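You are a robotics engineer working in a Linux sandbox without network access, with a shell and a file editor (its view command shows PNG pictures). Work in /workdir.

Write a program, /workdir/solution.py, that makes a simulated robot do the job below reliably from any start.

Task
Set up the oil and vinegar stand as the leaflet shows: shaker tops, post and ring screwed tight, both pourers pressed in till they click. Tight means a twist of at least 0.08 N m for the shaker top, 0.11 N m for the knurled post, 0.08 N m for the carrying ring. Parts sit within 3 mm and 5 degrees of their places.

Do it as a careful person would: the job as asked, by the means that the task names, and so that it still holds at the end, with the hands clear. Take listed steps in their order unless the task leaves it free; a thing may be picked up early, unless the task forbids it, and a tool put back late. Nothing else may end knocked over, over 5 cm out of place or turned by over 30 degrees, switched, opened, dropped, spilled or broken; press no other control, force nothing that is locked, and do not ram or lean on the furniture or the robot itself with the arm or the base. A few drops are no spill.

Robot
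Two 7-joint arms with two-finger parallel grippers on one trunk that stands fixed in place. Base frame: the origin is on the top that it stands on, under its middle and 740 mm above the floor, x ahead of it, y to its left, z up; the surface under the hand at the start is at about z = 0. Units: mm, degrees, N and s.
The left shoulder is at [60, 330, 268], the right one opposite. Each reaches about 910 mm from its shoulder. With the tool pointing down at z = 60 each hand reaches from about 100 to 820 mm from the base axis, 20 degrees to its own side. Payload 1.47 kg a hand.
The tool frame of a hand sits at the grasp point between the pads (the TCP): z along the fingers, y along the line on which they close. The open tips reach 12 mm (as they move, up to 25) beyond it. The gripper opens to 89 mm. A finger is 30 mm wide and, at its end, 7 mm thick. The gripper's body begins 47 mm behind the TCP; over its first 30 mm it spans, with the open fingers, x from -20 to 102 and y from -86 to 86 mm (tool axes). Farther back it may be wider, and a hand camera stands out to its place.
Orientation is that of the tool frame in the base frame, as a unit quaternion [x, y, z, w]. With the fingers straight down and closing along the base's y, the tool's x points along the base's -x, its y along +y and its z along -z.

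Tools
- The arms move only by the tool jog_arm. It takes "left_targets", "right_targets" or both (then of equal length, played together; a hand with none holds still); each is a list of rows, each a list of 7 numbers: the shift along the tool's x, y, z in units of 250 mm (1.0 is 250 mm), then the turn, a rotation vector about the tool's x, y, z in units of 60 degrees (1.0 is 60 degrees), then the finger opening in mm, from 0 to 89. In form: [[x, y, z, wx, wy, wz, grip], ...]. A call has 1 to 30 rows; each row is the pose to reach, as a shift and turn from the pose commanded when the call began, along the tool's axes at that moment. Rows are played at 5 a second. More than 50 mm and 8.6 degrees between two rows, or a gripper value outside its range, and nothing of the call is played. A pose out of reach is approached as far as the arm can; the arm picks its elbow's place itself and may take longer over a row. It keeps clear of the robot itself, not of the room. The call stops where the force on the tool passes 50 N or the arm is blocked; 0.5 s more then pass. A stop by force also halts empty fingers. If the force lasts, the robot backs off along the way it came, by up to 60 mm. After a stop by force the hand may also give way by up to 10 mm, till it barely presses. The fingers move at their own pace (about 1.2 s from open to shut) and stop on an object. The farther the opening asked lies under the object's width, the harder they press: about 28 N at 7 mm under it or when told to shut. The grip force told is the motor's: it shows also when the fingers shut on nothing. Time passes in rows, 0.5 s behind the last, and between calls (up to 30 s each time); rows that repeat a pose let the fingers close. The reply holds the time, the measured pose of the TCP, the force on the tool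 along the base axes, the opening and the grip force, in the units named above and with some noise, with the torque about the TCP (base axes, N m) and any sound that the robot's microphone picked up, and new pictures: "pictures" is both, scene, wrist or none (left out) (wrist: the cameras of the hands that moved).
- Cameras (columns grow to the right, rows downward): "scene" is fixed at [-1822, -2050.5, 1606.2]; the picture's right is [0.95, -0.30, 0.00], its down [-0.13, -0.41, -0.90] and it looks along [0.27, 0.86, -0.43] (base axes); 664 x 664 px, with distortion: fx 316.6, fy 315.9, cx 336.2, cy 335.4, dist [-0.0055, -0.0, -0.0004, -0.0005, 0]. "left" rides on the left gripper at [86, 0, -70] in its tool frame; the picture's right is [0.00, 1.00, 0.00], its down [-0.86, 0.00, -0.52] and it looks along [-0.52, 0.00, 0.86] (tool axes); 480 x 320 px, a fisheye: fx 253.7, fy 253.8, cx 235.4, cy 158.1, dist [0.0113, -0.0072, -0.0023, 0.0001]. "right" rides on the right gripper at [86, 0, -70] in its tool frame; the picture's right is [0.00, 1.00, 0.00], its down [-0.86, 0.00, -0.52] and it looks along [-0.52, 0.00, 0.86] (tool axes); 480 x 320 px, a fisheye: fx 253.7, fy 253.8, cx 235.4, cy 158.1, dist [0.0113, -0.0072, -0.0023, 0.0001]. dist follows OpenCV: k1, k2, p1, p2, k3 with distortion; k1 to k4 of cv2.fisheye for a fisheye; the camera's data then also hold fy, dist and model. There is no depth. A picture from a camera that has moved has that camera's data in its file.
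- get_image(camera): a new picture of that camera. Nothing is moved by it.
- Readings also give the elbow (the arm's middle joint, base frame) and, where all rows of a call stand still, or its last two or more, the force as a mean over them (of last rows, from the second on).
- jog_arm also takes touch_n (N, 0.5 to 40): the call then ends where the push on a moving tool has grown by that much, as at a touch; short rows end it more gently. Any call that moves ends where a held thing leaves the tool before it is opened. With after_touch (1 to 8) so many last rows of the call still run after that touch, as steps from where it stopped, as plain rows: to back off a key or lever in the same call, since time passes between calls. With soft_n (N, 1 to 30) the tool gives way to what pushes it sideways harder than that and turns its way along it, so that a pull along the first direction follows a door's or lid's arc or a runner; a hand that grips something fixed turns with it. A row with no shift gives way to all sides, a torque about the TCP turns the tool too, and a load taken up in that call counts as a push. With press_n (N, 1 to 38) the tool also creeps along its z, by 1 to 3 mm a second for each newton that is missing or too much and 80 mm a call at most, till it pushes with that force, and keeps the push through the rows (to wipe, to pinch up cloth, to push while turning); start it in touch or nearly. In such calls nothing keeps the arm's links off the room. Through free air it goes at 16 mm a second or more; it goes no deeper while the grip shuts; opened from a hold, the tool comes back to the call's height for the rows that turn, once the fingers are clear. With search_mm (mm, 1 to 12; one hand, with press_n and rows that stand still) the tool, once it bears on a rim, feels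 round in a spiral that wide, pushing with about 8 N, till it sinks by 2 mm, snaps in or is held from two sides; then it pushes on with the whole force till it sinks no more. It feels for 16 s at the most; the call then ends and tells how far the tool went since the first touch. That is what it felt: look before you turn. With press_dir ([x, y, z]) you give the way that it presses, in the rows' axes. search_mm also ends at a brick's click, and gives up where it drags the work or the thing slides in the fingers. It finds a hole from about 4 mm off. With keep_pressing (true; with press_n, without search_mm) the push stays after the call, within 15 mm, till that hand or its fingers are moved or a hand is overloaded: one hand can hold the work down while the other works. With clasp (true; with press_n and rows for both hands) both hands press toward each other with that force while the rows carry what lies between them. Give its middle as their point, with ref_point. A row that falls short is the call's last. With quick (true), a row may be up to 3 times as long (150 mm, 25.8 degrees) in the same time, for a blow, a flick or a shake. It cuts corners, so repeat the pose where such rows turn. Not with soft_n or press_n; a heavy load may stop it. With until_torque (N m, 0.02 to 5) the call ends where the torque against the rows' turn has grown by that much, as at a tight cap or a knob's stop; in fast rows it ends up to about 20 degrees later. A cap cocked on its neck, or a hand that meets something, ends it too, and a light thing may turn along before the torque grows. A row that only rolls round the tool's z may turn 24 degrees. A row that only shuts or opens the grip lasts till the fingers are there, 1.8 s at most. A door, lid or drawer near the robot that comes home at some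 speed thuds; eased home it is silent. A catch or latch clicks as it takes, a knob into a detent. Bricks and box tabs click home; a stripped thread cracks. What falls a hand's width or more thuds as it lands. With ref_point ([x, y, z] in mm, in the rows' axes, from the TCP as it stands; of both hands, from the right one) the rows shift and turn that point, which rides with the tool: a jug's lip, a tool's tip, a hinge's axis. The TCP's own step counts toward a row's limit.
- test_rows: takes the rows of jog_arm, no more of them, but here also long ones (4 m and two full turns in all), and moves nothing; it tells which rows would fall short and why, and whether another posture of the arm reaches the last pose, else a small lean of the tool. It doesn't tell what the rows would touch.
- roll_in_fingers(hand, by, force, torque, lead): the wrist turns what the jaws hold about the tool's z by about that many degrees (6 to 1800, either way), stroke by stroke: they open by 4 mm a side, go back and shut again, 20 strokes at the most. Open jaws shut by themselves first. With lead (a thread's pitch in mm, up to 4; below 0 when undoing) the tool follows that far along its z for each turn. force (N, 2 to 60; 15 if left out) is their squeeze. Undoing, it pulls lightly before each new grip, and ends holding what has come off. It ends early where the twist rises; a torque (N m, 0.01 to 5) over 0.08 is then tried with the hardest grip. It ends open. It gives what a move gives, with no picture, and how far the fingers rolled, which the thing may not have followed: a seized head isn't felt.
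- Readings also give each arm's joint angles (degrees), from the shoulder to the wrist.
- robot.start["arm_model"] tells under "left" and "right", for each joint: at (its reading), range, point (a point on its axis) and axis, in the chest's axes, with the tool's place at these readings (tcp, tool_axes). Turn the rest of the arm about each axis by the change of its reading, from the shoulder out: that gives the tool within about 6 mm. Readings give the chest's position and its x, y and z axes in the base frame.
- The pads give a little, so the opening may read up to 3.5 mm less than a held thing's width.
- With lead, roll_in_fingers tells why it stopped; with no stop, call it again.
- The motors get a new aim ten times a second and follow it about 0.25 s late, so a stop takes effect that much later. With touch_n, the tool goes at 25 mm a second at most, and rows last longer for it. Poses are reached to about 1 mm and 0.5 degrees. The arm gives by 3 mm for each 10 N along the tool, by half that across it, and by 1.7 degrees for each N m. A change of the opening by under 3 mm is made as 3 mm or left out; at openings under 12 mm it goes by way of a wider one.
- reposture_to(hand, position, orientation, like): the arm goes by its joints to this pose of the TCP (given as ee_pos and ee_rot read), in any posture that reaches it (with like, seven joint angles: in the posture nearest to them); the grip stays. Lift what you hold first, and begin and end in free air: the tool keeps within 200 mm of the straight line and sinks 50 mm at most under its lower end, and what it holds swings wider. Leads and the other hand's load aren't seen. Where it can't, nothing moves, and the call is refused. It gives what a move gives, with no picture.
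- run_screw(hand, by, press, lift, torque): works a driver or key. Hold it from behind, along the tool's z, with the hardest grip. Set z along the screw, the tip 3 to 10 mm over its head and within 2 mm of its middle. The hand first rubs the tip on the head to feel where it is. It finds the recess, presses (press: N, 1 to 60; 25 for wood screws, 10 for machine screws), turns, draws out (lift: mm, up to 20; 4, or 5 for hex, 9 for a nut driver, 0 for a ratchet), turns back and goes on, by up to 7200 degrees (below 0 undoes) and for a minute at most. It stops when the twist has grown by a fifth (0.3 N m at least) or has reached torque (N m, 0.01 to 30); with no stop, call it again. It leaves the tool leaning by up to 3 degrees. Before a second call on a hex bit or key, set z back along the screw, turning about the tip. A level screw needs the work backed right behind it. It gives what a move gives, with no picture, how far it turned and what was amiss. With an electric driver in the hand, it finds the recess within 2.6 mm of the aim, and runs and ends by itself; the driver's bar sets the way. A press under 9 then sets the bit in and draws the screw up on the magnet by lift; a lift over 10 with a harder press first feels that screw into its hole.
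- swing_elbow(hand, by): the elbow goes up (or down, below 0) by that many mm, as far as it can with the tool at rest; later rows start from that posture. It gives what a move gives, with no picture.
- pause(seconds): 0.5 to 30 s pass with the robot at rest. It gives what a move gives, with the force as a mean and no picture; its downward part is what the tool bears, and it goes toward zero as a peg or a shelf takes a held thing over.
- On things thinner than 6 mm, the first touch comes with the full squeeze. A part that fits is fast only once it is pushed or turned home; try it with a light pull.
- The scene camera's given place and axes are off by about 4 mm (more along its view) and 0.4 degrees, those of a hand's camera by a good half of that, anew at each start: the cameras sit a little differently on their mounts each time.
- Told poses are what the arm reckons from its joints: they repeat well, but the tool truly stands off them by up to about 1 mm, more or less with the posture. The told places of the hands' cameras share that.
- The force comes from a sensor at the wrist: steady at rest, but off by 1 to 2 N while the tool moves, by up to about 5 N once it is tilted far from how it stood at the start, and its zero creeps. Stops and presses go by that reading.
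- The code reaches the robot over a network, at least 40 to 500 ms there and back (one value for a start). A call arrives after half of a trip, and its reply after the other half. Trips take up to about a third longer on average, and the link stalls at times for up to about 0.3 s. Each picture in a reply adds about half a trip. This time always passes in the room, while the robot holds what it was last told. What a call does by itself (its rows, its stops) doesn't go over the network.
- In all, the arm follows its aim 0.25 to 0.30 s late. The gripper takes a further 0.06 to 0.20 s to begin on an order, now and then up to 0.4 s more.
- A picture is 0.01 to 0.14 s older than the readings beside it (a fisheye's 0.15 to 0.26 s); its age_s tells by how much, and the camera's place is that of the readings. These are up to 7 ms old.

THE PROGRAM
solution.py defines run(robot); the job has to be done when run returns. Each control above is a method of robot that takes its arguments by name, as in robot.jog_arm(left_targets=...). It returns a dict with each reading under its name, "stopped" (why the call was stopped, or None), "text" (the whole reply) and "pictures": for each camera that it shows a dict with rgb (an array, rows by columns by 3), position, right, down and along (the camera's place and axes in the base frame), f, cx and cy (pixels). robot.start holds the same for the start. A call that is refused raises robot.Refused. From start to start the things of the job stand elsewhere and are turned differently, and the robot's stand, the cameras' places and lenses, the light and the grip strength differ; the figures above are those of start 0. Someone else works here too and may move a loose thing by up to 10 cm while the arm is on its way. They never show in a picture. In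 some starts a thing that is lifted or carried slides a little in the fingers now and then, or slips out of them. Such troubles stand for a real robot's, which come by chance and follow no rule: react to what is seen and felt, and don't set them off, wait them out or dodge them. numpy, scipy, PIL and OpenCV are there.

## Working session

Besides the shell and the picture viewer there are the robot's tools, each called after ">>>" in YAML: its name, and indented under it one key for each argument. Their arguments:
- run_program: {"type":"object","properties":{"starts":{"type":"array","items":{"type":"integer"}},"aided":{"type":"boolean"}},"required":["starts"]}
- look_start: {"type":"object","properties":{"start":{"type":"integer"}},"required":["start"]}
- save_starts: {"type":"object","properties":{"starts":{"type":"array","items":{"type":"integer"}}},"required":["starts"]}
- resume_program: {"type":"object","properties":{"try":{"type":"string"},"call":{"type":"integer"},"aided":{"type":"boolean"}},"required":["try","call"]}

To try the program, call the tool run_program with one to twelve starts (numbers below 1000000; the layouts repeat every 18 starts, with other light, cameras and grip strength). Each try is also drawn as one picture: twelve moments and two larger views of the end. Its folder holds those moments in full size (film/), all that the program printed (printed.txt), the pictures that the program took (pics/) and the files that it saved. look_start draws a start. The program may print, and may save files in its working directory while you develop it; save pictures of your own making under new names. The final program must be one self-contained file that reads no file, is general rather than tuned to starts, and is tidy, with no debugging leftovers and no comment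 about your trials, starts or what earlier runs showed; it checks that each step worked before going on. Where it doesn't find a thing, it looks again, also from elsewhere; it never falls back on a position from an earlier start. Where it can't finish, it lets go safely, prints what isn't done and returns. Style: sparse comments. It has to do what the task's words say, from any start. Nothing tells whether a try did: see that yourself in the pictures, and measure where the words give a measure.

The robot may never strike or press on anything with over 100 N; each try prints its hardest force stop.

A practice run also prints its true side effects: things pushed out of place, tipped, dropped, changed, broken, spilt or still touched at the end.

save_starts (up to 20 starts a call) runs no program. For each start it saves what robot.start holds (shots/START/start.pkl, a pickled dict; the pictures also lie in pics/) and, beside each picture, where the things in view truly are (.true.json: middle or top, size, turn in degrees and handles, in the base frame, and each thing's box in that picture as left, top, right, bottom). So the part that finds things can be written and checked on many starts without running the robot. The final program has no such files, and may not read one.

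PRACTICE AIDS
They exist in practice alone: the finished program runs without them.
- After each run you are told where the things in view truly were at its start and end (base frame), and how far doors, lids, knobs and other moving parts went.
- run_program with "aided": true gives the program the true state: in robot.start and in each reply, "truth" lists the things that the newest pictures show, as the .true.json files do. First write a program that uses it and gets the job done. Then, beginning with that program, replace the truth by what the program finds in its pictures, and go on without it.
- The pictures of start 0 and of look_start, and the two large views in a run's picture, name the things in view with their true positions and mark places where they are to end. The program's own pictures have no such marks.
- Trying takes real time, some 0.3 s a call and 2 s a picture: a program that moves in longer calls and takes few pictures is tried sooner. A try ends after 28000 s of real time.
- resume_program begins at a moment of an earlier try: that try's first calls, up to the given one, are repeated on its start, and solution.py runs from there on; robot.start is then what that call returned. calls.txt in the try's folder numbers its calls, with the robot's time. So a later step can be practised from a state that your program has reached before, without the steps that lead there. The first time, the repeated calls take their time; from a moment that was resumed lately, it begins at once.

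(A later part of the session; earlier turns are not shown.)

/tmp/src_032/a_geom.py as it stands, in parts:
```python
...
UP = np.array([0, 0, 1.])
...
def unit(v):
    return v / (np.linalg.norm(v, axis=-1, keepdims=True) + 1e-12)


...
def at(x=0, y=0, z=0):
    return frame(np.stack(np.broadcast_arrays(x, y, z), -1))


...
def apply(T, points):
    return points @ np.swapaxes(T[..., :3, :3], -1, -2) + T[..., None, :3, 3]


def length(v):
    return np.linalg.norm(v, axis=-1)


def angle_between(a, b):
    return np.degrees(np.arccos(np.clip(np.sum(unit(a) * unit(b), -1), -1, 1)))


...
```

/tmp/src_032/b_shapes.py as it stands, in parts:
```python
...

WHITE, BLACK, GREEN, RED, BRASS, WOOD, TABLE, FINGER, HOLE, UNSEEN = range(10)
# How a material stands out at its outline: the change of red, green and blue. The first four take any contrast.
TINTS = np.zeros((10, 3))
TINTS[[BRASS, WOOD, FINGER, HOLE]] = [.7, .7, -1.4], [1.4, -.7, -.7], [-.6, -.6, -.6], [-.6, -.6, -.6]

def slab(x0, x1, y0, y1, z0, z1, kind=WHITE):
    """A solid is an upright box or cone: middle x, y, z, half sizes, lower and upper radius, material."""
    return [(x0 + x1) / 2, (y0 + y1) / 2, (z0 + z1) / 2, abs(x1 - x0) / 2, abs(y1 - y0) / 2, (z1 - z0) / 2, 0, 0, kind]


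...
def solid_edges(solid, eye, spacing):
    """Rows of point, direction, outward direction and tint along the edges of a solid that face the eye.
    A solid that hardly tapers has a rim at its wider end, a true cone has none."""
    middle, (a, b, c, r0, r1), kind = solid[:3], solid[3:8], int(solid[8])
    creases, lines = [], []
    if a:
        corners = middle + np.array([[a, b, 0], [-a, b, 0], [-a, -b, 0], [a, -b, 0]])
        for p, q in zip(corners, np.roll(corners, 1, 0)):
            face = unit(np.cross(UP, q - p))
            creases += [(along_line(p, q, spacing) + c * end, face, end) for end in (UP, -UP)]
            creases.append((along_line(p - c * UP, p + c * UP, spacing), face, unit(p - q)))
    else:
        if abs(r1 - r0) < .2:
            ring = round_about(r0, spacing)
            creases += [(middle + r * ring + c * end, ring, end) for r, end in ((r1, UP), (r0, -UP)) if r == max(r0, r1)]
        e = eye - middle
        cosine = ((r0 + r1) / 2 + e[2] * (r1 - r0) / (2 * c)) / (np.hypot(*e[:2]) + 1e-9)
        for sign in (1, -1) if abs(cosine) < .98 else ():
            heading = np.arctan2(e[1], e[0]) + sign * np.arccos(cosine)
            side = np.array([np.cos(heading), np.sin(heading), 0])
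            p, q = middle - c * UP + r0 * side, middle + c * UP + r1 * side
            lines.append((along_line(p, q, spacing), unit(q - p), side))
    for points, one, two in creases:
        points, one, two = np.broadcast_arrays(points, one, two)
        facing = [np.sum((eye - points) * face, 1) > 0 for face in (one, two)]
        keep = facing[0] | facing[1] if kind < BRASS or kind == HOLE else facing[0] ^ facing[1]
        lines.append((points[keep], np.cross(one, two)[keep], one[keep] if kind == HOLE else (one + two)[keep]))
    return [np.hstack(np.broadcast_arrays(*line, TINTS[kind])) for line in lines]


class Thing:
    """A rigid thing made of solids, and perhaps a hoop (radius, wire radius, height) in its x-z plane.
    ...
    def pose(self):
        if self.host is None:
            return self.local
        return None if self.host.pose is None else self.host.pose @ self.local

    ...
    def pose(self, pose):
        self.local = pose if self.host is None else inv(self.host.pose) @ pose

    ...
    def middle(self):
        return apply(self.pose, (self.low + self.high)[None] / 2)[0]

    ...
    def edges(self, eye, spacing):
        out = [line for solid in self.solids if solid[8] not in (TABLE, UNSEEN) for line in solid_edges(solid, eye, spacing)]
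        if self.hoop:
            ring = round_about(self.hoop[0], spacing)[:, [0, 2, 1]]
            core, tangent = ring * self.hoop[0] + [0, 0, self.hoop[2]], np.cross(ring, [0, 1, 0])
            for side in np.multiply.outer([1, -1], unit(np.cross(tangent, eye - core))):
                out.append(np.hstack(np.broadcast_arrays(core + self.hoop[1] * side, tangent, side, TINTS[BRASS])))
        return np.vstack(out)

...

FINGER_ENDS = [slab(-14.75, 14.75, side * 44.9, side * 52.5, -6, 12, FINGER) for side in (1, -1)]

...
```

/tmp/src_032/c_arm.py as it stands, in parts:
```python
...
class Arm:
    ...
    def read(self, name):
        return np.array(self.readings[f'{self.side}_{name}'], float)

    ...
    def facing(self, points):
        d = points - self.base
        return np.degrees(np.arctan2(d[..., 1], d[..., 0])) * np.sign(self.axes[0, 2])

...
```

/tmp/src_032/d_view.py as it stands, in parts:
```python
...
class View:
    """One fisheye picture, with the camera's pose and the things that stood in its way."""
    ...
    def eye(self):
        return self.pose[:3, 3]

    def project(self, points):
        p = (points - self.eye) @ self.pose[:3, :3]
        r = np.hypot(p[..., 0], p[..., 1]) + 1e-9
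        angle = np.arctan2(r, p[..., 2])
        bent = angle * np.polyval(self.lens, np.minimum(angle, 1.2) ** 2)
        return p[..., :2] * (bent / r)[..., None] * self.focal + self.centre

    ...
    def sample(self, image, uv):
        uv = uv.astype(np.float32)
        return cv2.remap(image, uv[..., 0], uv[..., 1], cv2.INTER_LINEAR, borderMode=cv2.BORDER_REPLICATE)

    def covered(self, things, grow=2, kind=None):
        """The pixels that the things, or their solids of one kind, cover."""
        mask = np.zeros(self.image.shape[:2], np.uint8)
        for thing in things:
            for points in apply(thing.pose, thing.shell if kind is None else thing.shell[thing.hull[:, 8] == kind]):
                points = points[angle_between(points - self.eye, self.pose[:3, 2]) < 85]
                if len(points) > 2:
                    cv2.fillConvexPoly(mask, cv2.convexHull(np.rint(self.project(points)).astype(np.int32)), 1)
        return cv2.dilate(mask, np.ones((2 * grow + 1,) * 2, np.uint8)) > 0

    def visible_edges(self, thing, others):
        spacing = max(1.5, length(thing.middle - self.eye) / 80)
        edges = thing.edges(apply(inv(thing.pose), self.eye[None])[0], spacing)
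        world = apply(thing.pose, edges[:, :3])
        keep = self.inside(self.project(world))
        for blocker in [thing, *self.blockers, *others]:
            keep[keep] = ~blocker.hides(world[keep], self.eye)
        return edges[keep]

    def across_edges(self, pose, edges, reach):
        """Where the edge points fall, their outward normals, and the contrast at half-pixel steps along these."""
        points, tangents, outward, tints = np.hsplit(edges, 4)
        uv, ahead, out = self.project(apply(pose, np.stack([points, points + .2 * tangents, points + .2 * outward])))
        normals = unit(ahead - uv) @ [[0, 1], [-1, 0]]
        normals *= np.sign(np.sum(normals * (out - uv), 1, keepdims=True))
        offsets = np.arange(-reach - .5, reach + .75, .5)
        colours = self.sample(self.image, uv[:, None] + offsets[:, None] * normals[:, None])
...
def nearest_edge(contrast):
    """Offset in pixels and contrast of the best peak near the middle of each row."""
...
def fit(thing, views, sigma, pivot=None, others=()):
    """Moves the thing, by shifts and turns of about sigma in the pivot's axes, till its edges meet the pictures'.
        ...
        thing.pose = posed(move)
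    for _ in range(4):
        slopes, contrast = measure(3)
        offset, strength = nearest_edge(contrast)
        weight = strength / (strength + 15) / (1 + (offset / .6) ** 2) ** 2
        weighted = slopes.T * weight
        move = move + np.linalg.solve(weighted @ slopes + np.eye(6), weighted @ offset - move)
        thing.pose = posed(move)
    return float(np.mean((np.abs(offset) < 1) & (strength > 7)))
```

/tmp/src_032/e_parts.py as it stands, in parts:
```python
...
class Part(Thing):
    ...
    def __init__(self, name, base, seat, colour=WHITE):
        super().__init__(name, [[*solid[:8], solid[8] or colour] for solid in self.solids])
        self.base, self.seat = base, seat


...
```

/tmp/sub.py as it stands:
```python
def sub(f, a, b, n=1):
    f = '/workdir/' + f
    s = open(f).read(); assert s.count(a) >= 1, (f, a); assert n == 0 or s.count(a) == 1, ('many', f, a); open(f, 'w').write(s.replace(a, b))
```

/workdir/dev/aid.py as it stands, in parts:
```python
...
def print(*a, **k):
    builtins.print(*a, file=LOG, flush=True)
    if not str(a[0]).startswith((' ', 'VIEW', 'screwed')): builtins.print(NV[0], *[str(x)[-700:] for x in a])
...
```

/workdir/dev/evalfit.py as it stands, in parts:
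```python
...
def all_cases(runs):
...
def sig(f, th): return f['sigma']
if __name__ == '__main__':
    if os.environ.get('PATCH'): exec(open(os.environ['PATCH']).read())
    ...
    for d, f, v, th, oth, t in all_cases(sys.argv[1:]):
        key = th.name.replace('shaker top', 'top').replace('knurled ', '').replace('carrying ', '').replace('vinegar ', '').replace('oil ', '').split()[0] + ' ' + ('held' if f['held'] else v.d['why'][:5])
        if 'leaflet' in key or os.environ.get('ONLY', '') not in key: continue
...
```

```bash
cd /workdir && python - <<'EOF'
exec(open('/tmp/sub.py').read())
sub('src/b_shapes.py', '''    """Rows of point, direction, outward direction and tint along the edges of a solid that face the eye.
    A solid that hardly tapers has a rim at its wider end, a true cone has none."""''', '''    """Rows of point, direction, outward direction and material along the edges of a solid that face the eye.
    A solid that hardly tapers has a rim at its wider end, a true cone has none."""''')
sub('src/b_shapes.py', "keep = facing[0] | facing[1] if kind < BRASS or kind == HOLE else facing[0] ^ facing[1]", "keep = facing[0] ^ facing[1] if kind in OUTLINED else facing[0] | facing[1]")
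sub('src/b_shapes.py', "    return [np.hstack(np.broadcast_arrays(*line, TINTS[kind])) for line in lines]", "    return [np.hstack(np.broadcast_arrays(*line, kind))[:, :10] for line in lines]")
sub('src/b_shapes.py', "tangent, side, TINTS[BRASS])))", "tangent, side, BRASS))[:, :10])")
sub('src/b_shapes.py', "TINTS = np.zeros((10, 3))\n", "OUTLINED = (FINGER,)\nTINTS = np.zeros((10, 3))\n")
sub('src/b_shapes.py', "FINGER_ENDS = [slab(-14.75, 14.75, side * 44.9, side * 52.5, -6, 12, FINGER) for side in (1, -1)]", "FINGER_ENDS = [slab(-15.35, 14.15, side * 44.9 + .3, side * 52.5 + .3, -7, 11, FINGER) for side in (1, -1)]")
sub('src/d_view.py', '''            for points in apply(thing.pose, thing.shell if kind is None else thing.shell[thing.hull[:, 8] == kind]):''', '''            for points in apply(thing.pose, thing.shell if kind is None else thing.shell[thing.hull[:, 8] == kind]):''')
sub('src/d_view.py', '''        return edges[keep]

    def across_edges(self, pose, edges, reach):
        """Where the edge points fall, their outward normals, and the contrast at half-pixel steps along these."""
        points, tangents, outward, tints = np.hsplit(edges, 4)
        uv, ahead, out = self.project(apply(pose, np.stack([points, points + .2 * tangents, points + .2 * outward])))
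        normals = unit(ahead - uv) @ [[0, 1], [-1, 0]]
        normals *= np.sign(np.sum(normals * (out - uv), 1, keepdims=True))
        offsets''', '''        edges = edges[keep]
        uv, normals = self.outline(thing.pose, edges)
        for kind in np.unique(edges[:, 9]) if len(edges) else ():
            alike = self.sample(self.covered([Thing('', thing.solids, thing.pose)], 0, kind).astype(np.uint8), (uv + 2 * normals)[None])[0]
            edges[(edges[:, 9] == kind) & (alike > 0), 9] = INNER
        return edges

    def outline(self, pose, edges):
        """Where the edge points fall, and their outward normals."""
        points, tangents, outward = np.hsplit(edges[:, :9], 3)
        uv, ahead, out = self.project(apply(pose, np.stack([points, points + .2 * tangents, points + .2 * outward])))
        normals = unit(ahead - uv) @ [[0, 1], [-1, 0]]
        return uv, normals * np.sign(np.sum(normals * (out - uv), 1, keepdims=True))

    def across_edges(self, pose, edges, reach):
        """The edge points' places and normals, and the contrast at half-pixel steps along these."""
        (uv, normals), tints = self.outline(pose, edges), TINTS[edges[:, 9].astype(int)]
        offsets''')
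sub('src/b_shapes.py', "HOLE, UNSEEN = range(10)", "HOLE, UNSEEN, INNER = range(11)")
sub('src/b_shapes.py', "np.zeros((10, 3))", "np.zeros((11, 3))")
sub('src/d_view.py', "    return float(np.mean((np.abs(offset) < 1) & (strength > 7)))", "    inner = np.vstack([edges for _, edges in seen])[:, 9] == INNER\n    return np.average((np.abs(offset) < 1) & (strength > 7), weights=np.where(inner, .3, 1))")
sub('src/e_parts.py', "[[*solid[:8], solid[8] or colour] for solid in self.solids]", "[[*solid[:8], colour if colour == BLACK else solid[8] or colour] for solid in self.solids]")
EOF
export OMP_NUM_THREADS=1; echo "OUTLINED=(FINGER,BRASS,WOOD)" > /tmp/p1.py; (python dev/evalfit.py 030 032 2>/dev/null > /tmp/a.txt &  PATCH=/tmp/p1.py python dev/evalfit.py 030 032 2>/dev/null > /tmp/b.txt; wait); cat > /tmp/cmp.py <<'EOF'
import sys,re
T=[{l[:14]:l for l in open(f) if l.strip()} for f in sys.argv[1:]]
for k in T[0]:
    if k.startswith('all'): continue
    o=[]
    for t in T:
        n=re.findall(r'-?\d+\.\d*',t.get(k,''))
        o.append(' '.join(n[:6]+n[-1:]))
    print(k,' | '.join(o))
for t in T: print([l for k,l in t.items() if k.startswith('all')])
EOF
python /tmp/cmp.py /tmp/base.txt /tmp/a.txt /tmp/b.txt
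```

```text
block pick     0.61 0.86 0.29 0.85 1.07 2.3 0.0 | 0.60 0.79 0.24 0.75 1.03 3.4 0.0 | 0.51 0.82 0.25 0.83 1.13 3.5 0.0
bottle bring   0.49 0.73 0.35 0.75 1.18 2.1 0.0 | 0.56 0.77 0.33 0.54 1.16 2.1 0.0 | 0.57 0.77 0.34 0.75 1.18 2.1 0.0
bottle check   0.57 0.70 0.27 0.42 1.06 1.7 0.8 | 0.61 0.71 0.26 0.46 0.98 1.6 0.9 | 0.56 0.70 0.28 0.47 1.01 1.7 0.8
bottle held    0.57 0.69 0.00 0.00 1.04 1.8 0.9 | 0.55 0.68 0.00 0.00 1.08 1.8 1.0 | 0.51 0.68 0.00 0.00 1.08 1.9 0.9
bottle pick    0.50 0.65 0.22 0.54 0.91 3.9 0.0 | 0.49 0.65 0.21 0.51 0.91 3.9 0.0 | 0.49 0.65 0.22 0.54 0.91 3.8 0.0
pepper bring   0.56 0.69 0.26 0.57 1.32 2.0 0.0 | 0.49 0.67 0.26 0.51 1.31 2.0 0.0 | 0.49 0.66 0.27 0.55 1.32 2.0 0.0
pepper check   0.68 0.79 0.25 0.49 2.31 4.9 1.2 | 0.65 0.81 0.26 0.49 2.37 5.4 1.3 | 0.65 0.81 0.26 0.50 2.35 5.5 1.3
pepper held    0.54 0.70 0.00 0.00 1.50 2.4 2.9 | 0.63 0.71 0.00 0.00 1.56 2.4 2.7 | 0.66 0.71 0.00 0.00 1.55 2.4 2.7
pepper pick    0.49 0.74 0.19 0.48 0.77 1.4 0.0 | 0.48 0.74 0.22 0.43 0.83 1.6 0.0 | 0.49 0.73 0.22 0.45 0.80 1.4 0.0
plinth bring   0.66 0.80 0.19 0.47 0.67 1.7 0.0 | 0.66 0.77 0.19 0.44 0.74 1.8 0.0 | 0.67 0.80 0.19 0.47 0.67 1.7 0.0
plinth check   0.66 0.77 0.19 0.42 0.72 1.8 0.0 | 0.60 0.75 0.19 0.43 0.76 1.9 0.0 | 0.66 0.78 0.19 0.44 0.72 1.8 0.0
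plinth pick    0.69 0.81 0.23 0.76 1.03 2.7 0.0 | 0.66 0.76 0.22 0.71 1.13 3.2 0.0 | 0.68 0.79 0.23 0.73 1.03 3.0 0.0
plinth reach   0.59 0.72 0.18 0.32 0.89 2.0 0.0 | 0.59 0.71 0.18 0.34 0.85 2.0 0.0 | 0.60 0.73 0.18 0.30 0.91 2.0 0.0
post bring     0.42 0.54 0.04 0.13 2.03 3.2 0.0 | 0.56 0.62 0.06 0.14 1.71 2.5 0.0 | 0.46 0.57 0.04 0.14 1.98 3.2 0.0
post check     0.49 0.63 0.12 0.24 1.05 2.9 0.9 | 0.55 0.73 0.13 0.26 1.16 3.5 1.0 | 0.53 0.69 0.14 0.25 1.00 2.5 0.8
post held      0.42 0.59 0.00 0.00 1.96 5.9 1.5 | 0.41 0.60 0.00 0.00 1.53 4.8 1.7 | 0.46 0.61 0.00 0.00 1.83 5.0 1.6
post pick      0.39 0.64 0.14 0.35 1.52 4.9 1.6 | 0.45 0.69 0.15 0.36 1.19 3.7 1.6 | 0.41 0.72 0.14 0.29 1.41 4.2 1.6
post reach     0.52 0.63 0.13 0.33 0.95 1.4 0.0 | 0.61 0.70 0.14 0.34 0.97 1.5 0.0 | 0.60 0.68 0.15 0.33 0.90 1.4 0.0
pourer check   0.68 0.79 0.23 0.53 2.18 3.7 1.0 | 0.70 0.78 0.24 0.50 2.19 3.7 1.0 | 0.65 0.77 0.24 0.51 2.18 3.7 1.0
pourer held    0.69 0.79 0.00 0.00 1.32 1.9 1.6 | 0.67 0.78 0.00 0.00 1.31 1.8 1.7 | 0.65 0.77 0.00 0.00 1.32 2.0 1.6
pourer pick    0.58 0.74 0.17 0.53 1.61 2.6 0.0 | 0.58 0.74 0.19 0.74 1.59 2.6 0.0 | 0.57 0.73 0.18 0.63 1.60 2.6 0.0
pourer reach   0.73 0.82 0.19 0.52 1.02 1.8 0.0 | 0.68 0.78 0.20 0.51 1.02 1.8 0.0 | 0.68 0.78 0.20 0.52 1.00 1.8 0.0
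ring check     0.53 0.71 0.12 0.27 2.50 4.0 1.0 | 0.58 0.76 0.12 0.36 2.32 4.0 1.0 | 0.52 0.74 0.11 0.29 2.48 4.0 1.1
ring held      0.55 0.68 0.00 0.00 0.72 1.8 1.7 | 0.58 0.67 0.00 0.00 0.77 1.8 1.3 | 0.58 0.67 0.00 0.00 0.75 1.9 3.0
ring pick      0.61 0.72 0.07 0.19 0.89 2.1 0.0 | 0.59 0.71 0.07 0.19 0.74 1.3 0.0 | 0.60 0.70 0.08 0.17 0.79 1.6 0.0
ring reach     0.59 0.69 0.07 0.24 2.06 4.1 0.0 | 0.64 0.74 0.07 0.17 1.90 3.8 0.0 | 0.65 0.75 0.07 0.22 2.01 4.1 0.0
salt bring     0.64 0.73 0.21 0.35 1.29 1.8 0.0 | 0.70 0.78 0.21 0.35 1.29 1.9 0.0 | 0.70 0.78 0.22 0.37 1.29 1.9 0.0
salt check     0.63 0.83 0.18 0.36 1.00 2.0 0.8 | 0.73 0.86 0.18 0.38 0.99 2.0 1.2 | 0.56 0.85 0.18 0.36 0.99 2.0 0.8
salt held      0.52 0.72 0.00 0.00 1.23 5.7 2.7 | 0.58 0.75 0.00 0.00 1.23 5.9 2.1 | 0.61 0.75 0.00 0.00 1.25 6.0 1.9
salt pick      0.48 0.76 0.15 0.29 0.79 1.4 0.0 | 0.50 0.79 0.14 0.32 0.79 1.4 0.0 | 0.49 0.78 0.15 0.32 0.78 1.4 0.0
top bring      0.89 0.93 0.10 0.26 1.38 2.0 0.0 | 0.81 0.92 0.11 0.28 1.39 2.0 0.0 | 0.81 0.92 0.11 0.28 1.38 2.0 0.0
top check      0.66 0.85 0.17 0.43 1.46 4.3 1.0 | 0.65 0.82 0.17 0.38 1.50 4.3 1.1 | 0.63 0.83 0.17 0.41 1.47 4.3 1.0
top held       0.57 0.77 0.00 0.00 1.08 3.7 3.5 | 0.62 0.77 0.00 0.00 1.06 3.7 3.9 | 0.62 0.76 0.00 0.00 1.07 3.7 3.5
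top pick       0.60 0.84 0.12 0.64 0.93 1.6 0.0 | 0.56 0.81 0.12 0.63 0.92 1.6 0.0 | 0.54 0.81 0.13 0.63 0.94 1.6 0.0
top reach      0.57 0.77 0.22 0.58 0.75 1.8 0.0 | 0.53 0.76 0.22 0.61 0.77 1.7 0.0 | 0.53 0.75 0.23 0.60 0.74 1.8 0.0
top searc      0.91 0.93 0.20 0.58 1.41 2.3 0.0 | 0.89 0.94 0.21 0.56 1.40 2.3 0.0 | 0.90 0.92 0.21 0.58 1.41 2.3 0.0
['all [ 0.75  1.21  0.15 -0.07  0.09  0.32  0.31] 52.77737283706665\n']
['all [ 0.75  1.19  0.15 -0.04  0.1   0.31  0.32] 49.34169244766235\n']
['all [ 0.76  1.2   0.16 -0.06  0.09  0.31  0.31] 48.20861029624939\n']
```

```bash
cd /workdir && cat > /tmp/p1.py <<'EOF'
G=float(os.environ['G'])
def across_edges(self, pose, edges, reach):
    (uv, normals), tints = self.outline(pose, edges), TINTS[edges[:, 9].astype(int)]
    offsets = np.arange(-reach - .5, reach + .75, .5)
    colours = self.sample(self.image, uv[:, None] + offsets[:, None] * normals[:, None])
    if reach < 10:
        colours = np.exp(colours * (G / 130)); colours *= 130 / G / colours.mean(1, keepdims=True)
    drop = colours[:, :-2] - colours[:, 2:]
    plain = np.where(tints.any(1), .3, 1)[:, None] * length(drop)
    return uv, normals, np.maximum(np.sum(drop * tints[:, None], -1), plain)
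View.across_edges = across_edges
EOF
export OMP_NUM_THREADS=1; (G=1 PATCH=/tmp/p1.py python dev/evalfit.py 030 032 2>/dev/null > /tmp/b.txt &  G=2.2 PATCH=/tmp/p1.py python dev/evalfit.py 030 032 2>/dev/null > /tmp/c.txt; wait); python /tmp/cmp.py /tmp/a.txt /tmp/b.txt /tmp/c.txt | grep -v "bring\|reach"
```

```text
block pick     0.60 0.79 0.24 0.75 1.03 3.4 0.0 | 0.62 0.89 0.24 0.85 0.97 2.9 0.0 | 0.35 0.75 0.23 0.67 1.33 2.8 0.0
bottle check   0.61 0.71 0.26 0.46 0.98 1.6 0.9 | 0.68 0.81 0.27 0.45 1.19 1.7 0.9 | 0.70 0.84 0.26 0.42 1.57 2.1 0.9
bottle held    0.55 0.68 0.00 0.00 1.08 1.8 1.0 | 0.62 0.74 0.00 0.00 1.12 1.9 0.7 | 0.64 0.75 0.00 0.00 1.23 2.2 0.8
bottle pick    0.49 0.65 0.21 0.51 0.91 3.9 0.0 | 0.61 0.75 0.20 0.46 0.81 3.6 0.0 | 0.69 0.79 0.19 0.45 0.77 3.1 0.0
pepper check   0.65 0.81 0.26 0.49 2.37 5.4 1.3 | 0.70 0.82 0.26 0.51 1.63 4.2 1.7 | 0.69 0.79 0.23 0.43 1.12 3.1 1.9
pepper held    0.63 0.71 0.00 0.00 1.56 2.4 2.7 | 0.65 0.72 0.00 0.00 1.19 2.0 2.6 | 0.60 0.69 0.00 0.00 1.09 1.9 2.1
pepper pick    0.48 0.74 0.22 0.43 0.83 1.6 0.0 | 0.51 0.78 0.21 0.42 0.82 1.3 0.0 | 0.48 0.79 0.21 0.49 0.80 1.1 0.0
plinth check   0.60 0.75 0.19 0.43 0.76 1.9 0.0 | 0.71 0.83 0.19 0.43 0.80 1.8 0.0 | 0.67 0.80 0.18 0.37 0.87 1.7 0.0
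plinth pick    0.66 0.76 0.22 0.71 1.13 3.2 0.0 | 0.71 0.84 0.22 0.74 1.17 3.7 0.0 | 0.54 0.76 0.21 0.72 1.22 4.4 0.0
post check     0.55 0.73 0.13 0.26 1.16 3.5 1.0 | 0.65 0.74 0.12 0.23 1.27 3.0 1.2 | 0.44 0.56 0.11 0.24 0.97 1.6 1.2
post held      0.41 0.60 0.00 0.00 1.53 4.8 1.7 | 0.54 0.64 0.00 0.00 1.48 4.1 1.8 | 0.47 0.54 0.00 0.00 1.36 2.9 1.9
post pick      0.45 0.69 0.15 0.36 1.19 3.7 1.6 | 0.62 0.75 0.14 0.29 1.15 3.6 1.6 | 0.48 0.66 0.12 0.25 1.24 3.4 1.6
pourer check   0.70 0.78 0.24 0.50 2.19 3.7 1.0 | 0.64 0.74 0.24 0.50 2.05 3.6 0.8 | 0.56 0.67 0.24 0.65 2.00 3.6 0.8
pourer held    0.67 0.78 0.00 0.00 1.31 1.8 1.7 | 0.49 0.64 0.00 0.00 1.14 1.7 1.1 | 0.39 0.56 0.00 0.00 1.10 1.7 0.9
pourer pick    0.58 0.74 0.19 0.74 1.59 2.6 0.0 | 0.51 0.73 0.19 0.82 1.53 2.6 0.0 | 0.46 0.63 0.19 0.70 1.50 2.7 0.0
ring check     0.58 0.76 0.12 0.36 2.32 4.0 1.0 | 0.56 0.65 0.11 0.36 2.32 3.8 0.9 | 0.34 0.47 0.10 0.33 2.41 4.0 1.1
ring held      0.58 0.67 0.00 0.00 0.77 1.8 1.3 | 0.40 0.56 0.00 0.00 0.77 2.0 2.3 | 0.29 0.42 0.00 0.00 0.79 2.1 2.0
ring pick      0.59 0.71 0.07 0.19 0.74 1.3 0.0 | 0.78 0.82 0.07 0.18 0.76 1.7 0.0 | 0.57 0.61 0.06 0.14 0.85 1.6 0.0
salt check     0.73 0.86 0.18 0.38 0.99 2.0 1.2 | 0.83 0.88 0.18 0.42 0.88 1.8 0.9 | 0.83 0.87 0.17 0.46 1.04 2.0 0.8
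salt held      0.58 0.75 0.00 0.00 1.23 5.9 2.1 | 0.47 0.76 0.00 0.00 1.21 5.5 1.8 | 0.41 0.73 0.00 0.00 1.16 5.1 1.9
salt pick      0.50 0.79 0.14 0.32 0.79 1.4 0.0 | 0.51 0.79 0.14 0.34 0.77 1.3 0.0 | 0.46 0.75 0.14 0.33 0.79 1.3 0.0
top check      0.65 0.82 0.17 0.38 1.50 4.3 1.1 | 0.55 0.78 0.17 0.37 1.47 4.1 1.1 | 0.48 0.68 0.16 0.41 1.54 4.1 1.2
top held       0.62 0.77 0.00 0.00 1.06 3.7 3.9 | 0.65 0.77 0.00 0.00 1.22 4.2 4.1 | 0.63 0.74 0.00 0.00 1.29 3.9 4.0
top pick       0.56 0.81 0.12 0.63 0.92 1.6 0.0 | 0.44 0.67 0.13 0.59 1.00 1.8 0.0 | 0.30 0.57 0.13 0.53 1.15 1.9 0.0
top searc      0.89 0.94 0.21 0.56 1.40 2.3 0.0 | 0.87 0.91 0.21 0.61 1.24 2.2 0.0 | 0.66 0.75 0.18 0.51 1.35 2.4 0.0
['all [ 0.75  1.19  0.15 -0.04  0.1   0.31  0.32] 49.34169244766235\n']
['all [0.77 1.16 0.15 0.03 0.09 0.29 0.33] 50.98485612869263\n']
['all [0.7  1.19 0.14 0.11 0.06 0.24 0.32] 51.96101188659668\n']
```

```bash
cd /workdir && python - <<'EOF'
exec(open('/tmp/sub.py').read())
sub('src/d_view.py', '''        drop = colours[:, :-2] - colours[:, 2:]
''', '''        if reach < 5:  # on the log scale a blurred edge would shift toward its dark side
            colours = np.exp(colours / 130)
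            colours *= 130 / colours.mean(1, keepdims=True)
        drop = colours[:, :-2] - colours[:, 2:]
''')
EOF
cat > dev/resid.py <<'EOF'
exec(open('/workdir/dev/evalfit.py').read().split("if __name__")[0])
if os.environ.get('PATCH'): exec(open(os.environ['PATCH']).read())
S = collections.defaultdict(list); seen = collections.Counter()
for d, f, v, th, oth, t in all_cases(sys.argv[1:]):
    key = th.name.replace('shaker top', 'top').replace('knurled ', '').replace('carrying ', '').replace('vinegar ', '').replace('oil ', '').split()[0]
    if key in ('leaflet', 'plinth', 'block') or not any(k in key for k in os.environ.get('ONLY', '').split(',')): continue
    why = 'held' if f['held'] else 'free'; seen[d, key, why] += 1
    if length(th.middle - t['centre']) > 5 or seen[d, key, why] > 3 or length(th.middle - v.eye) > 260 or abs(t['tilt'] - angle_between(th.pose[:3, 2], UP)) > 3: continue
    th.pose = at(z=np.clip(t['centre'][2] - th.middle[2], -9, 9) * (th.middle[2] > 80)) @ th.pose
    fit(th, [v], [2, 2, .1, .3, .3, 2], None, oth)
    E = v.visible_edges(th, oth)
    if not len(E): continue
    uv, n, c = v.across_edges(th.pose, E, 3); off, st = nearest_edge(c); mm = off * length(apply(th.pose, E[:, :3]) - v.eye) / 254
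    r = np.abs(E[:, :2]).max(1) if key in ('salt', 'pepper') else length(E[:, :2]); side = np.abs(E[:, 5]) > .5
    for e, rr, s, m, k, o in zip(E, r, side, mm, st, off):
        if key in ('salt', 'pepper') and rr < 13: rr = length(e[:2])
        name = 'hoop' if key == 'ring' and e[2] > 14 else f'side z{e[2] // 25 * 25:.0f} r{rr:.0f}' if s else f'rim z{e[2]:.0f} r{rr:.0f}'
        if name == 'hoop': name += ' out' if np.hypot(e[0], e[2] - 36) > 16.9 else ' in'
        S[key, name + ' in' * int(e[9] == INNER), why].append([m, k > 7, (k > 7) & (abs(o) < 1)])
for k in sorted(set(k[:2] for k in S)):
    o = []
    for why in ('free', 'held'):
        a = np.array(S[(*k, why)], float)
        o.append(f'n {len(a):4d} med {np.median(a[a[:, 1] > 0, 0]):5.2f} strong {a[:, 1].mean():.2f} hit {a[:, 2].mean():.2f}' if len(a) > 60 else ' ' * 37)
    if ''.join(o).strip(): print(f'{k[0]:7s}{k[1]:20s}', ' | '.join(o))
EOF
export OMP_NUM_THREADS=1; python dev/resid.py 030 032 2>/dev/null
```

```text
bottle rim z0 r22           n  481 med  0.05 strong 0.75 hit 0.59 | n  495 med -0.01 strong 0.99 hit 0.91
bottle rim z115 r9          n  154 med -0.54 strong 1.00 hit 0.65 |                                      
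bottle rim z116 r11         n  369 med  0.12 strong 0.98 hit 0.86 | n  289 med -0.01 strong 0.99 hit 0.72
bottle rim z116 r11 in      n  206 med  0.16 strong 0.99 hit 0.93 | n  203 med -0.00 strong 0.97 hit 0.85
bottle rim z116 r9          n  458 med  0.01 strong 0.98 hit 0.91 | n  359 med -0.01 strong 0.83 hit 0.60
bottle rim z116 r9 in                                             | n   81 med -0.04 strong 1.00 hit 0.93
bottle side z0 r22          n  420 med  0.39 strong 0.95 hit 0.64 | n  406 med  0.21 strong 0.89 hit 0.63
bottle side z100 r11        n  241 med -0.14 strong 1.00 hit 0.83 | n  106 med  0.08 strong 0.74 hit 0.52
bottle side z25 r22         n  522 med -0.07 strong 0.98 hit 0.71 | n  412 med  0.25 strong 0.98 hit 0.75
bottle side z50 r22         n  516 med -0.06 strong 1.00 hit 0.91 | n  390 med  0.01 strong 1.00 hit 0.72
bottle side z75 r11 in      n   86 med -0.43 strong 1.00 hit 0.52 |                                      
bottle side z75 r21         n  108 med -0.17 strong 1.00 hit 0.91 |                                      
pepper rim z0 r17           n  317 med -0.42 strong 0.93 hit 0.66 | n  312 med -0.49 strong 0.80 hit 0.43
pepper rim z46 r12 in       n  584 med  0.24 strong 0.80 hit 0.51 | n  314 med  0.33 strong 0.65 hit 0.33
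pepper rim z46 r17          n 1440 med -0.11 strong 0.93 hit 0.83 | n  388 med -0.22 strong 0.72 hit 0.53
pepper rim z46 r17 in       n  604 med  0.06 strong 0.85 hit 0.72 | n  315 med  0.09 strong 0.93 hit 0.85
pepper rim z56 r10 in       n  357 med -0.08 strong 0.92 hit 0.85 |                                      
pepper rim z57 r10 in       n  992 med  0.27 strong 0.92 hit 0.78 | n  558 med  0.18 strong 0.83 hit 0.70
pepper rim z57 r12          n  361 med -0.18 strong 0.86 hit 0.60 | n  292 med -0.18 strong 0.92 hit 0.75
pepper rim z57 r12 in       n  923 med -0.15 strong 0.94 hit 0.77 | n  423 med -0.14 strong 0.94 hit 0.78
pepper side z0 r17          n  594 med -0.00 strong 0.93 hit 0.74 | n  460 med -0.07 strong 0.96 hit 0.89
pepper side z25 r12 in      n  121 med  0.07 strong 0.99 hit 0.87 | n   72 med  0.66 strong 0.74 hit 0.11
pepper side z25 r17         n  715 med -0.04 strong 0.93 hit 0.79 | n  309 med -0.10 strong 0.90 hit 0.79
pepper side z50 r10 in      n   75 med  0.32 strong 0.93 hit 0.83 |                                      
pepper side z50 r12 in      n  217 med -0.16 strong 0.99 hit 0.71 | n  116 med -0.07 strong 0.84 hit 0.31
post   rim z0 r9            n  159 med  1.14 strong 0.96 hit 0.43 | n  190 med  1.25 strong 0.90 hit 0.20
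post   rim z106 r10         n  221 med -0.03 strong 0.96 hit 0.85 | n  142 med  0.00 strong 0.96 hit 0.75
post   rim z106 r10 in      n  122 med  0.17 strong 0.87 hit 0.70 | n   83 med  0.30 strong 0.61 hit 0.40
post   rim z130 r10         n  464 med -0.44 strong 0.98 hit 0.59 | n  218 med -0.52 strong 0.90 hit 0.31
post   rim z130 r10 in      n  246 med -0.66 strong 0.99 hit 0.34 | n  189 med -0.46 strong 0.92 hit 0.29
post   rim z130 r3 in       n  115 med  0.27 strong 0.98 hit 0.65 | n   76 med  0.16 strong 0.96 hit 0.54
post   rim z14 r6 in        n  193 med -0.58 strong 0.80 hit 0.54 | n  133 med -0.71 strong 0.58 hit 0.30
post   rim z14 r9           n  285 med  1.31 strong 0.94 hit 0.27 | n  177 med  1.07 strong 0.99 hit 0.28
post   rim z14 r9 in        n  187 med  1.77 strong 0.84 hit 0.16 | n  131 med  1.46 strong 0.72 hit 0.11
post   rim z140 r3          n  106 med -0.01 strong 0.97 hit 0.85 | n  101 med -0.07 strong 1.00 hit 0.74
post   rim z140 r3 in       n  138 med -0.15 strong 0.99 hit 0.79 |                                      
post   side z0 r6 in        n  229 med  0.16 strong 0.92 hit 0.83 | n  154 med  0.15 strong 0.91 hit 0.80
post   side z0 r9           n  170 med  1.10 strong 1.00 hit 0.43 | n  204 med  1.02 strong 1.00 hit 0.31
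post   side z100 r10        n  400 med -0.12 strong 0.99 hit 0.91 | n  149 med  0.08 strong 0.34 hit 0.28
post   side z125 r10        n  122 med -0.16 strong 1.00 hit 0.94 |                                      
post   side z125 r3 in      n  168 med  0.31 strong 0.98 hit 0.44 | n  115 med -0.04 strong 0.97 hit 0.31
post   side z25 r6          n  574 med  0.01 strong 0.97 hit 0.80 | n  387 med  0.00 strong 0.94 hit 0.79
post   side z50 r6          n  595 med -0.11 strong 1.00 hit 0.96 | n  400 med -0.08 strong 0.94 hit 0.84
post   side z75 r6          n  405 med  0.01 strong 0.93 hit 0.80 | n  360 med -0.03 strong 0.95 hit 0.85
pourer rim z17 r11          n  382 med -0.02 strong 0.97 hit 0.89 | n  304 med -0.09 strong 0.98 hit 0.86
pourer rim z28 r11          n  402 med -0.06 strong 0.87 hit 0.73 | n  300 med -0.21 strong 0.98 hit 0.74
pourer rim z28 r11 in       n  250 med  0.03 strong 0.99 hit 0.95 | n  268 med  0.03 strong 1.00 hit 0.95
pourer side z0 r11          n  152 med -0.11 strong 0.95 hit 0.78 | n   78 med -0.23 strong 0.90 hit 0.62
pourer side z0 r6           n   72 med  0.36 strong 1.00 hit 0.78 | n  148 med  0.37 strong 0.97 hit 0.60
pourer side z0 r7           n   76 med  0.31 strong 1.00 hit 0.86 |                                      
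pourer side z25 r11         n   86 med -0.06 strong 0.92 hit 0.71 |                                      
pourer side z25 r2          n  100 med  0.18 strong 0.99 hit 0.64 | n   68 med  0.25 strong 0.97 hit 0.49
pourer side z25 r3          n  218 med  0.23 strong 0.92 hit 0.59 | n  163 med  0.33 strong 0.99 hit 0.42
pourer side z25 r3 in       n  124 med  0.42 strong 0.94 hit 0.75 | n  159 med  0.34 strong 1.00 hit 0.62
pourer side z50 r2          n  247 med  0.21 strong 0.98 hit 0.58 | n  252 med  0.22 strong 0.97 hit 0.55
ring   hoop in              n 1091 med  0.28 strong 0.99 hit 0.62 | n  537 med  0.56 strong 0.94 hit 0.41
ring   hoop in in           n  160 med  0.16 strong 0.90 hit 0.64 |                                      
ring   hoop out             n  991 med  0.26 strong 1.00 hit 0.77 | n  467 med  0.12 strong 0.80 hit 0.57
ring   hoop out in          n  204 med  0.16 strong 0.92 hit 0.63 |                                      
ring   rim z0 r9            n  299 med  0.07 strong 0.90 hit 0.79 | n  130 med  0.09 strong 1.00 hit 0.88
ring   rim z14 r9           n  327 med  0.18 strong 0.90 hit 0.75 | n  176 med  0.10 strong 0.82 hit 0.59
ring   rim z14 r9 in        n  226 med  0.30 strong 0.94 hit 0.52 | n   99 med -0.48 strong 0.96 hit 0.40
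ring   side z0 r9           n  306 med -0.05 strong 1.00 hit 0.96 | n  128 med  0.01 strong 1.00 hit 0.99
salt   rim z0 r17           n  271 med -0.64 strong 0.90 hit 0.46 | n  316 med -0.69 strong 0.97 hit 0.33
salt   rim z46 r12 in       n  687 med  0.00 strong 0.82 hit 0.50 | n  326 med  0.12 strong 0.83 hit 0.44
salt   rim z46 r17          n 1482 med  0.01 strong 0.86 hit 0.77 | n  355 med -0.20 strong 0.92 hit 0.65
salt   rim z46 r17 in       n  734 med  0.17 strong 0.89 hit 0.81 | n  318 med  0.17 strong 0.78 hit 0.65
salt   rim z56 r10          n  448 med -0.18 strong 1.00 hit 0.94 |                                      
salt   rim z57 r10          n 1122 med  0.17 strong 1.00 hit 0.97 | n  468 med  0.14 strong 0.97 hit 0.87
salt   rim z57 r10 in                                             | n   96 med  0.09 strong 0.99 hit 0.96
salt   rim z57 r12          n  441 med  0.08 strong 0.98 hit 0.91 | n  344 med -0.05 strong 0.96 hit 0.81
salt   rim z57 r12 in       n  993 med -0.05 strong 0.95 hit 0.82 | n  374 med -0.09 strong 0.95 hit 0.83
salt   side z0 r17          n  608 med  0.00 strong 0.89 hit 0.74 | n  464 med  0.00 strong 0.86 hit 0.80
salt   side z25 r12 in      n  154 med  0.41 strong 0.84 hit 0.37 | n   76 med  0.01 strong 0.99 hit 0.67
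salt   side z25 r17         n  828 med  0.02 strong 0.93 hit 0.80 | n  296 med  0.02 strong 0.97 hit 0.88
salt   side z50 r10         n   86 med  0.04 strong 1.00 hit 0.98 |                                      
salt   side z50 r12 in      n  252 med -0.24 strong 0.95 hit 0.63 | n  114 med -0.07 strong 0.95 hit 0.42
top    rim z0 r16           n  522 med  0.21 strong 0.93 hit 0.73 | n  716 med  0.04 strong 0.98 hit 0.89
top    rim z15 r16          n  791 med -0.31 strong 0.98 hit 0.78 | n  910 med -0.21 strong 0.97 hit 0.68
top    rim z15 r16 in       n  382 med -0.54 strong 1.00 hit 0.66 | n  501 med -0.59 strong 0.89 hit 0.22
top    side z0 r16          n  326 med -0.32 strong 0.94 hit 0.53 | n  418 med  0.14 strong 0.92 hit 0.63
```

```bash
cd /workdir; ls; wc -l src/*.py dev/*; cat dev/build.sh; cat /tmp/sub.py; ls runs | tail -20
```

```text
__pycache__
dev
pics
runs
shots
solution.py
src
start0
     81 src/a_geom.py
    216 src/b_shapes.py
    179 src/c_arm.py
    148 src/d_view.py
     90 src/e_parts.py
    222 src/f_cell.py
    112 src/g_find.py
    193 src/h_sight.py
    270 src/j_job.py
     83 dev/aid.py
     12 dev/aid_detect.py
     52 dev/base.py
     17 dev/bias.py
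      2 dev/build.sh
     41 dev/cal.py
     27 dev/cam.py
     47 dev/colours.py
     14 dev/crop.py
     28 dev/det.py
      9 dev/detplot.py
     19 dev/dims.py
     17 dev/dims2.py
     15 dev/dims3.py
     25 dev/e1.py
     43 dev/evalfit.py
     45 dev/ex.py
     33 dev/feas.py
     22 dev/fing.py
      7 dev/grid.py
     13 dev/inhand.py
     33 dev/joint.py
     44 dev/kin.py
      2 dev/last.sh
      0 dev/lib
     51 dev/load.py
      4 dev/log.sh
     13 dev/margins.py
     29 dev/mat.py
      2 dev/mk.sh
     12 dev/mont.py
     27 dev/replay.py
     25 dev/resid.py
     22 dev/restudy.py
      8 dev/show.py
      3 dev/survey.py
     27 dev/t1.py
     10 dev/t2.py
     22 dev/t3.py
     17 dev/t4.py
     28 dev/t5.py
     28 dev/t6.py
     13 dev/t7.py
     10 dev/t8.py
      7 dev/truthpose.py
     21 dev/why.py
     14 dev/world.py
     12 dev/x_ring.py
   2566 total
#!/bin/bash
cd /workdir; cat src/*.py > solution.py; for f in "$@"; do cat dev/$f.py >> solution.py; done; python -m py_compile solution.py && wc -l solution.py
def sub(f, a, b, n=1):
    f = '/workdir/' + f
    s = open(f).read(); assert s.count(a) >= 1, (f, a); assert n == 0 or s.count(a) == 1, ('many', f, a); open(f, 'w').write(s.replace(a, b))
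029_start24
029_start27
029_start30
030_start0
030_start1
030_start2
030_start3
031_start0
032_start1
032_start10
032_start11
032_start12
032_start13
032_start2
032_start4
032_start5
032_start6
032_start7
032_start8
032_start9wc: dev/lib: Is a directory
```

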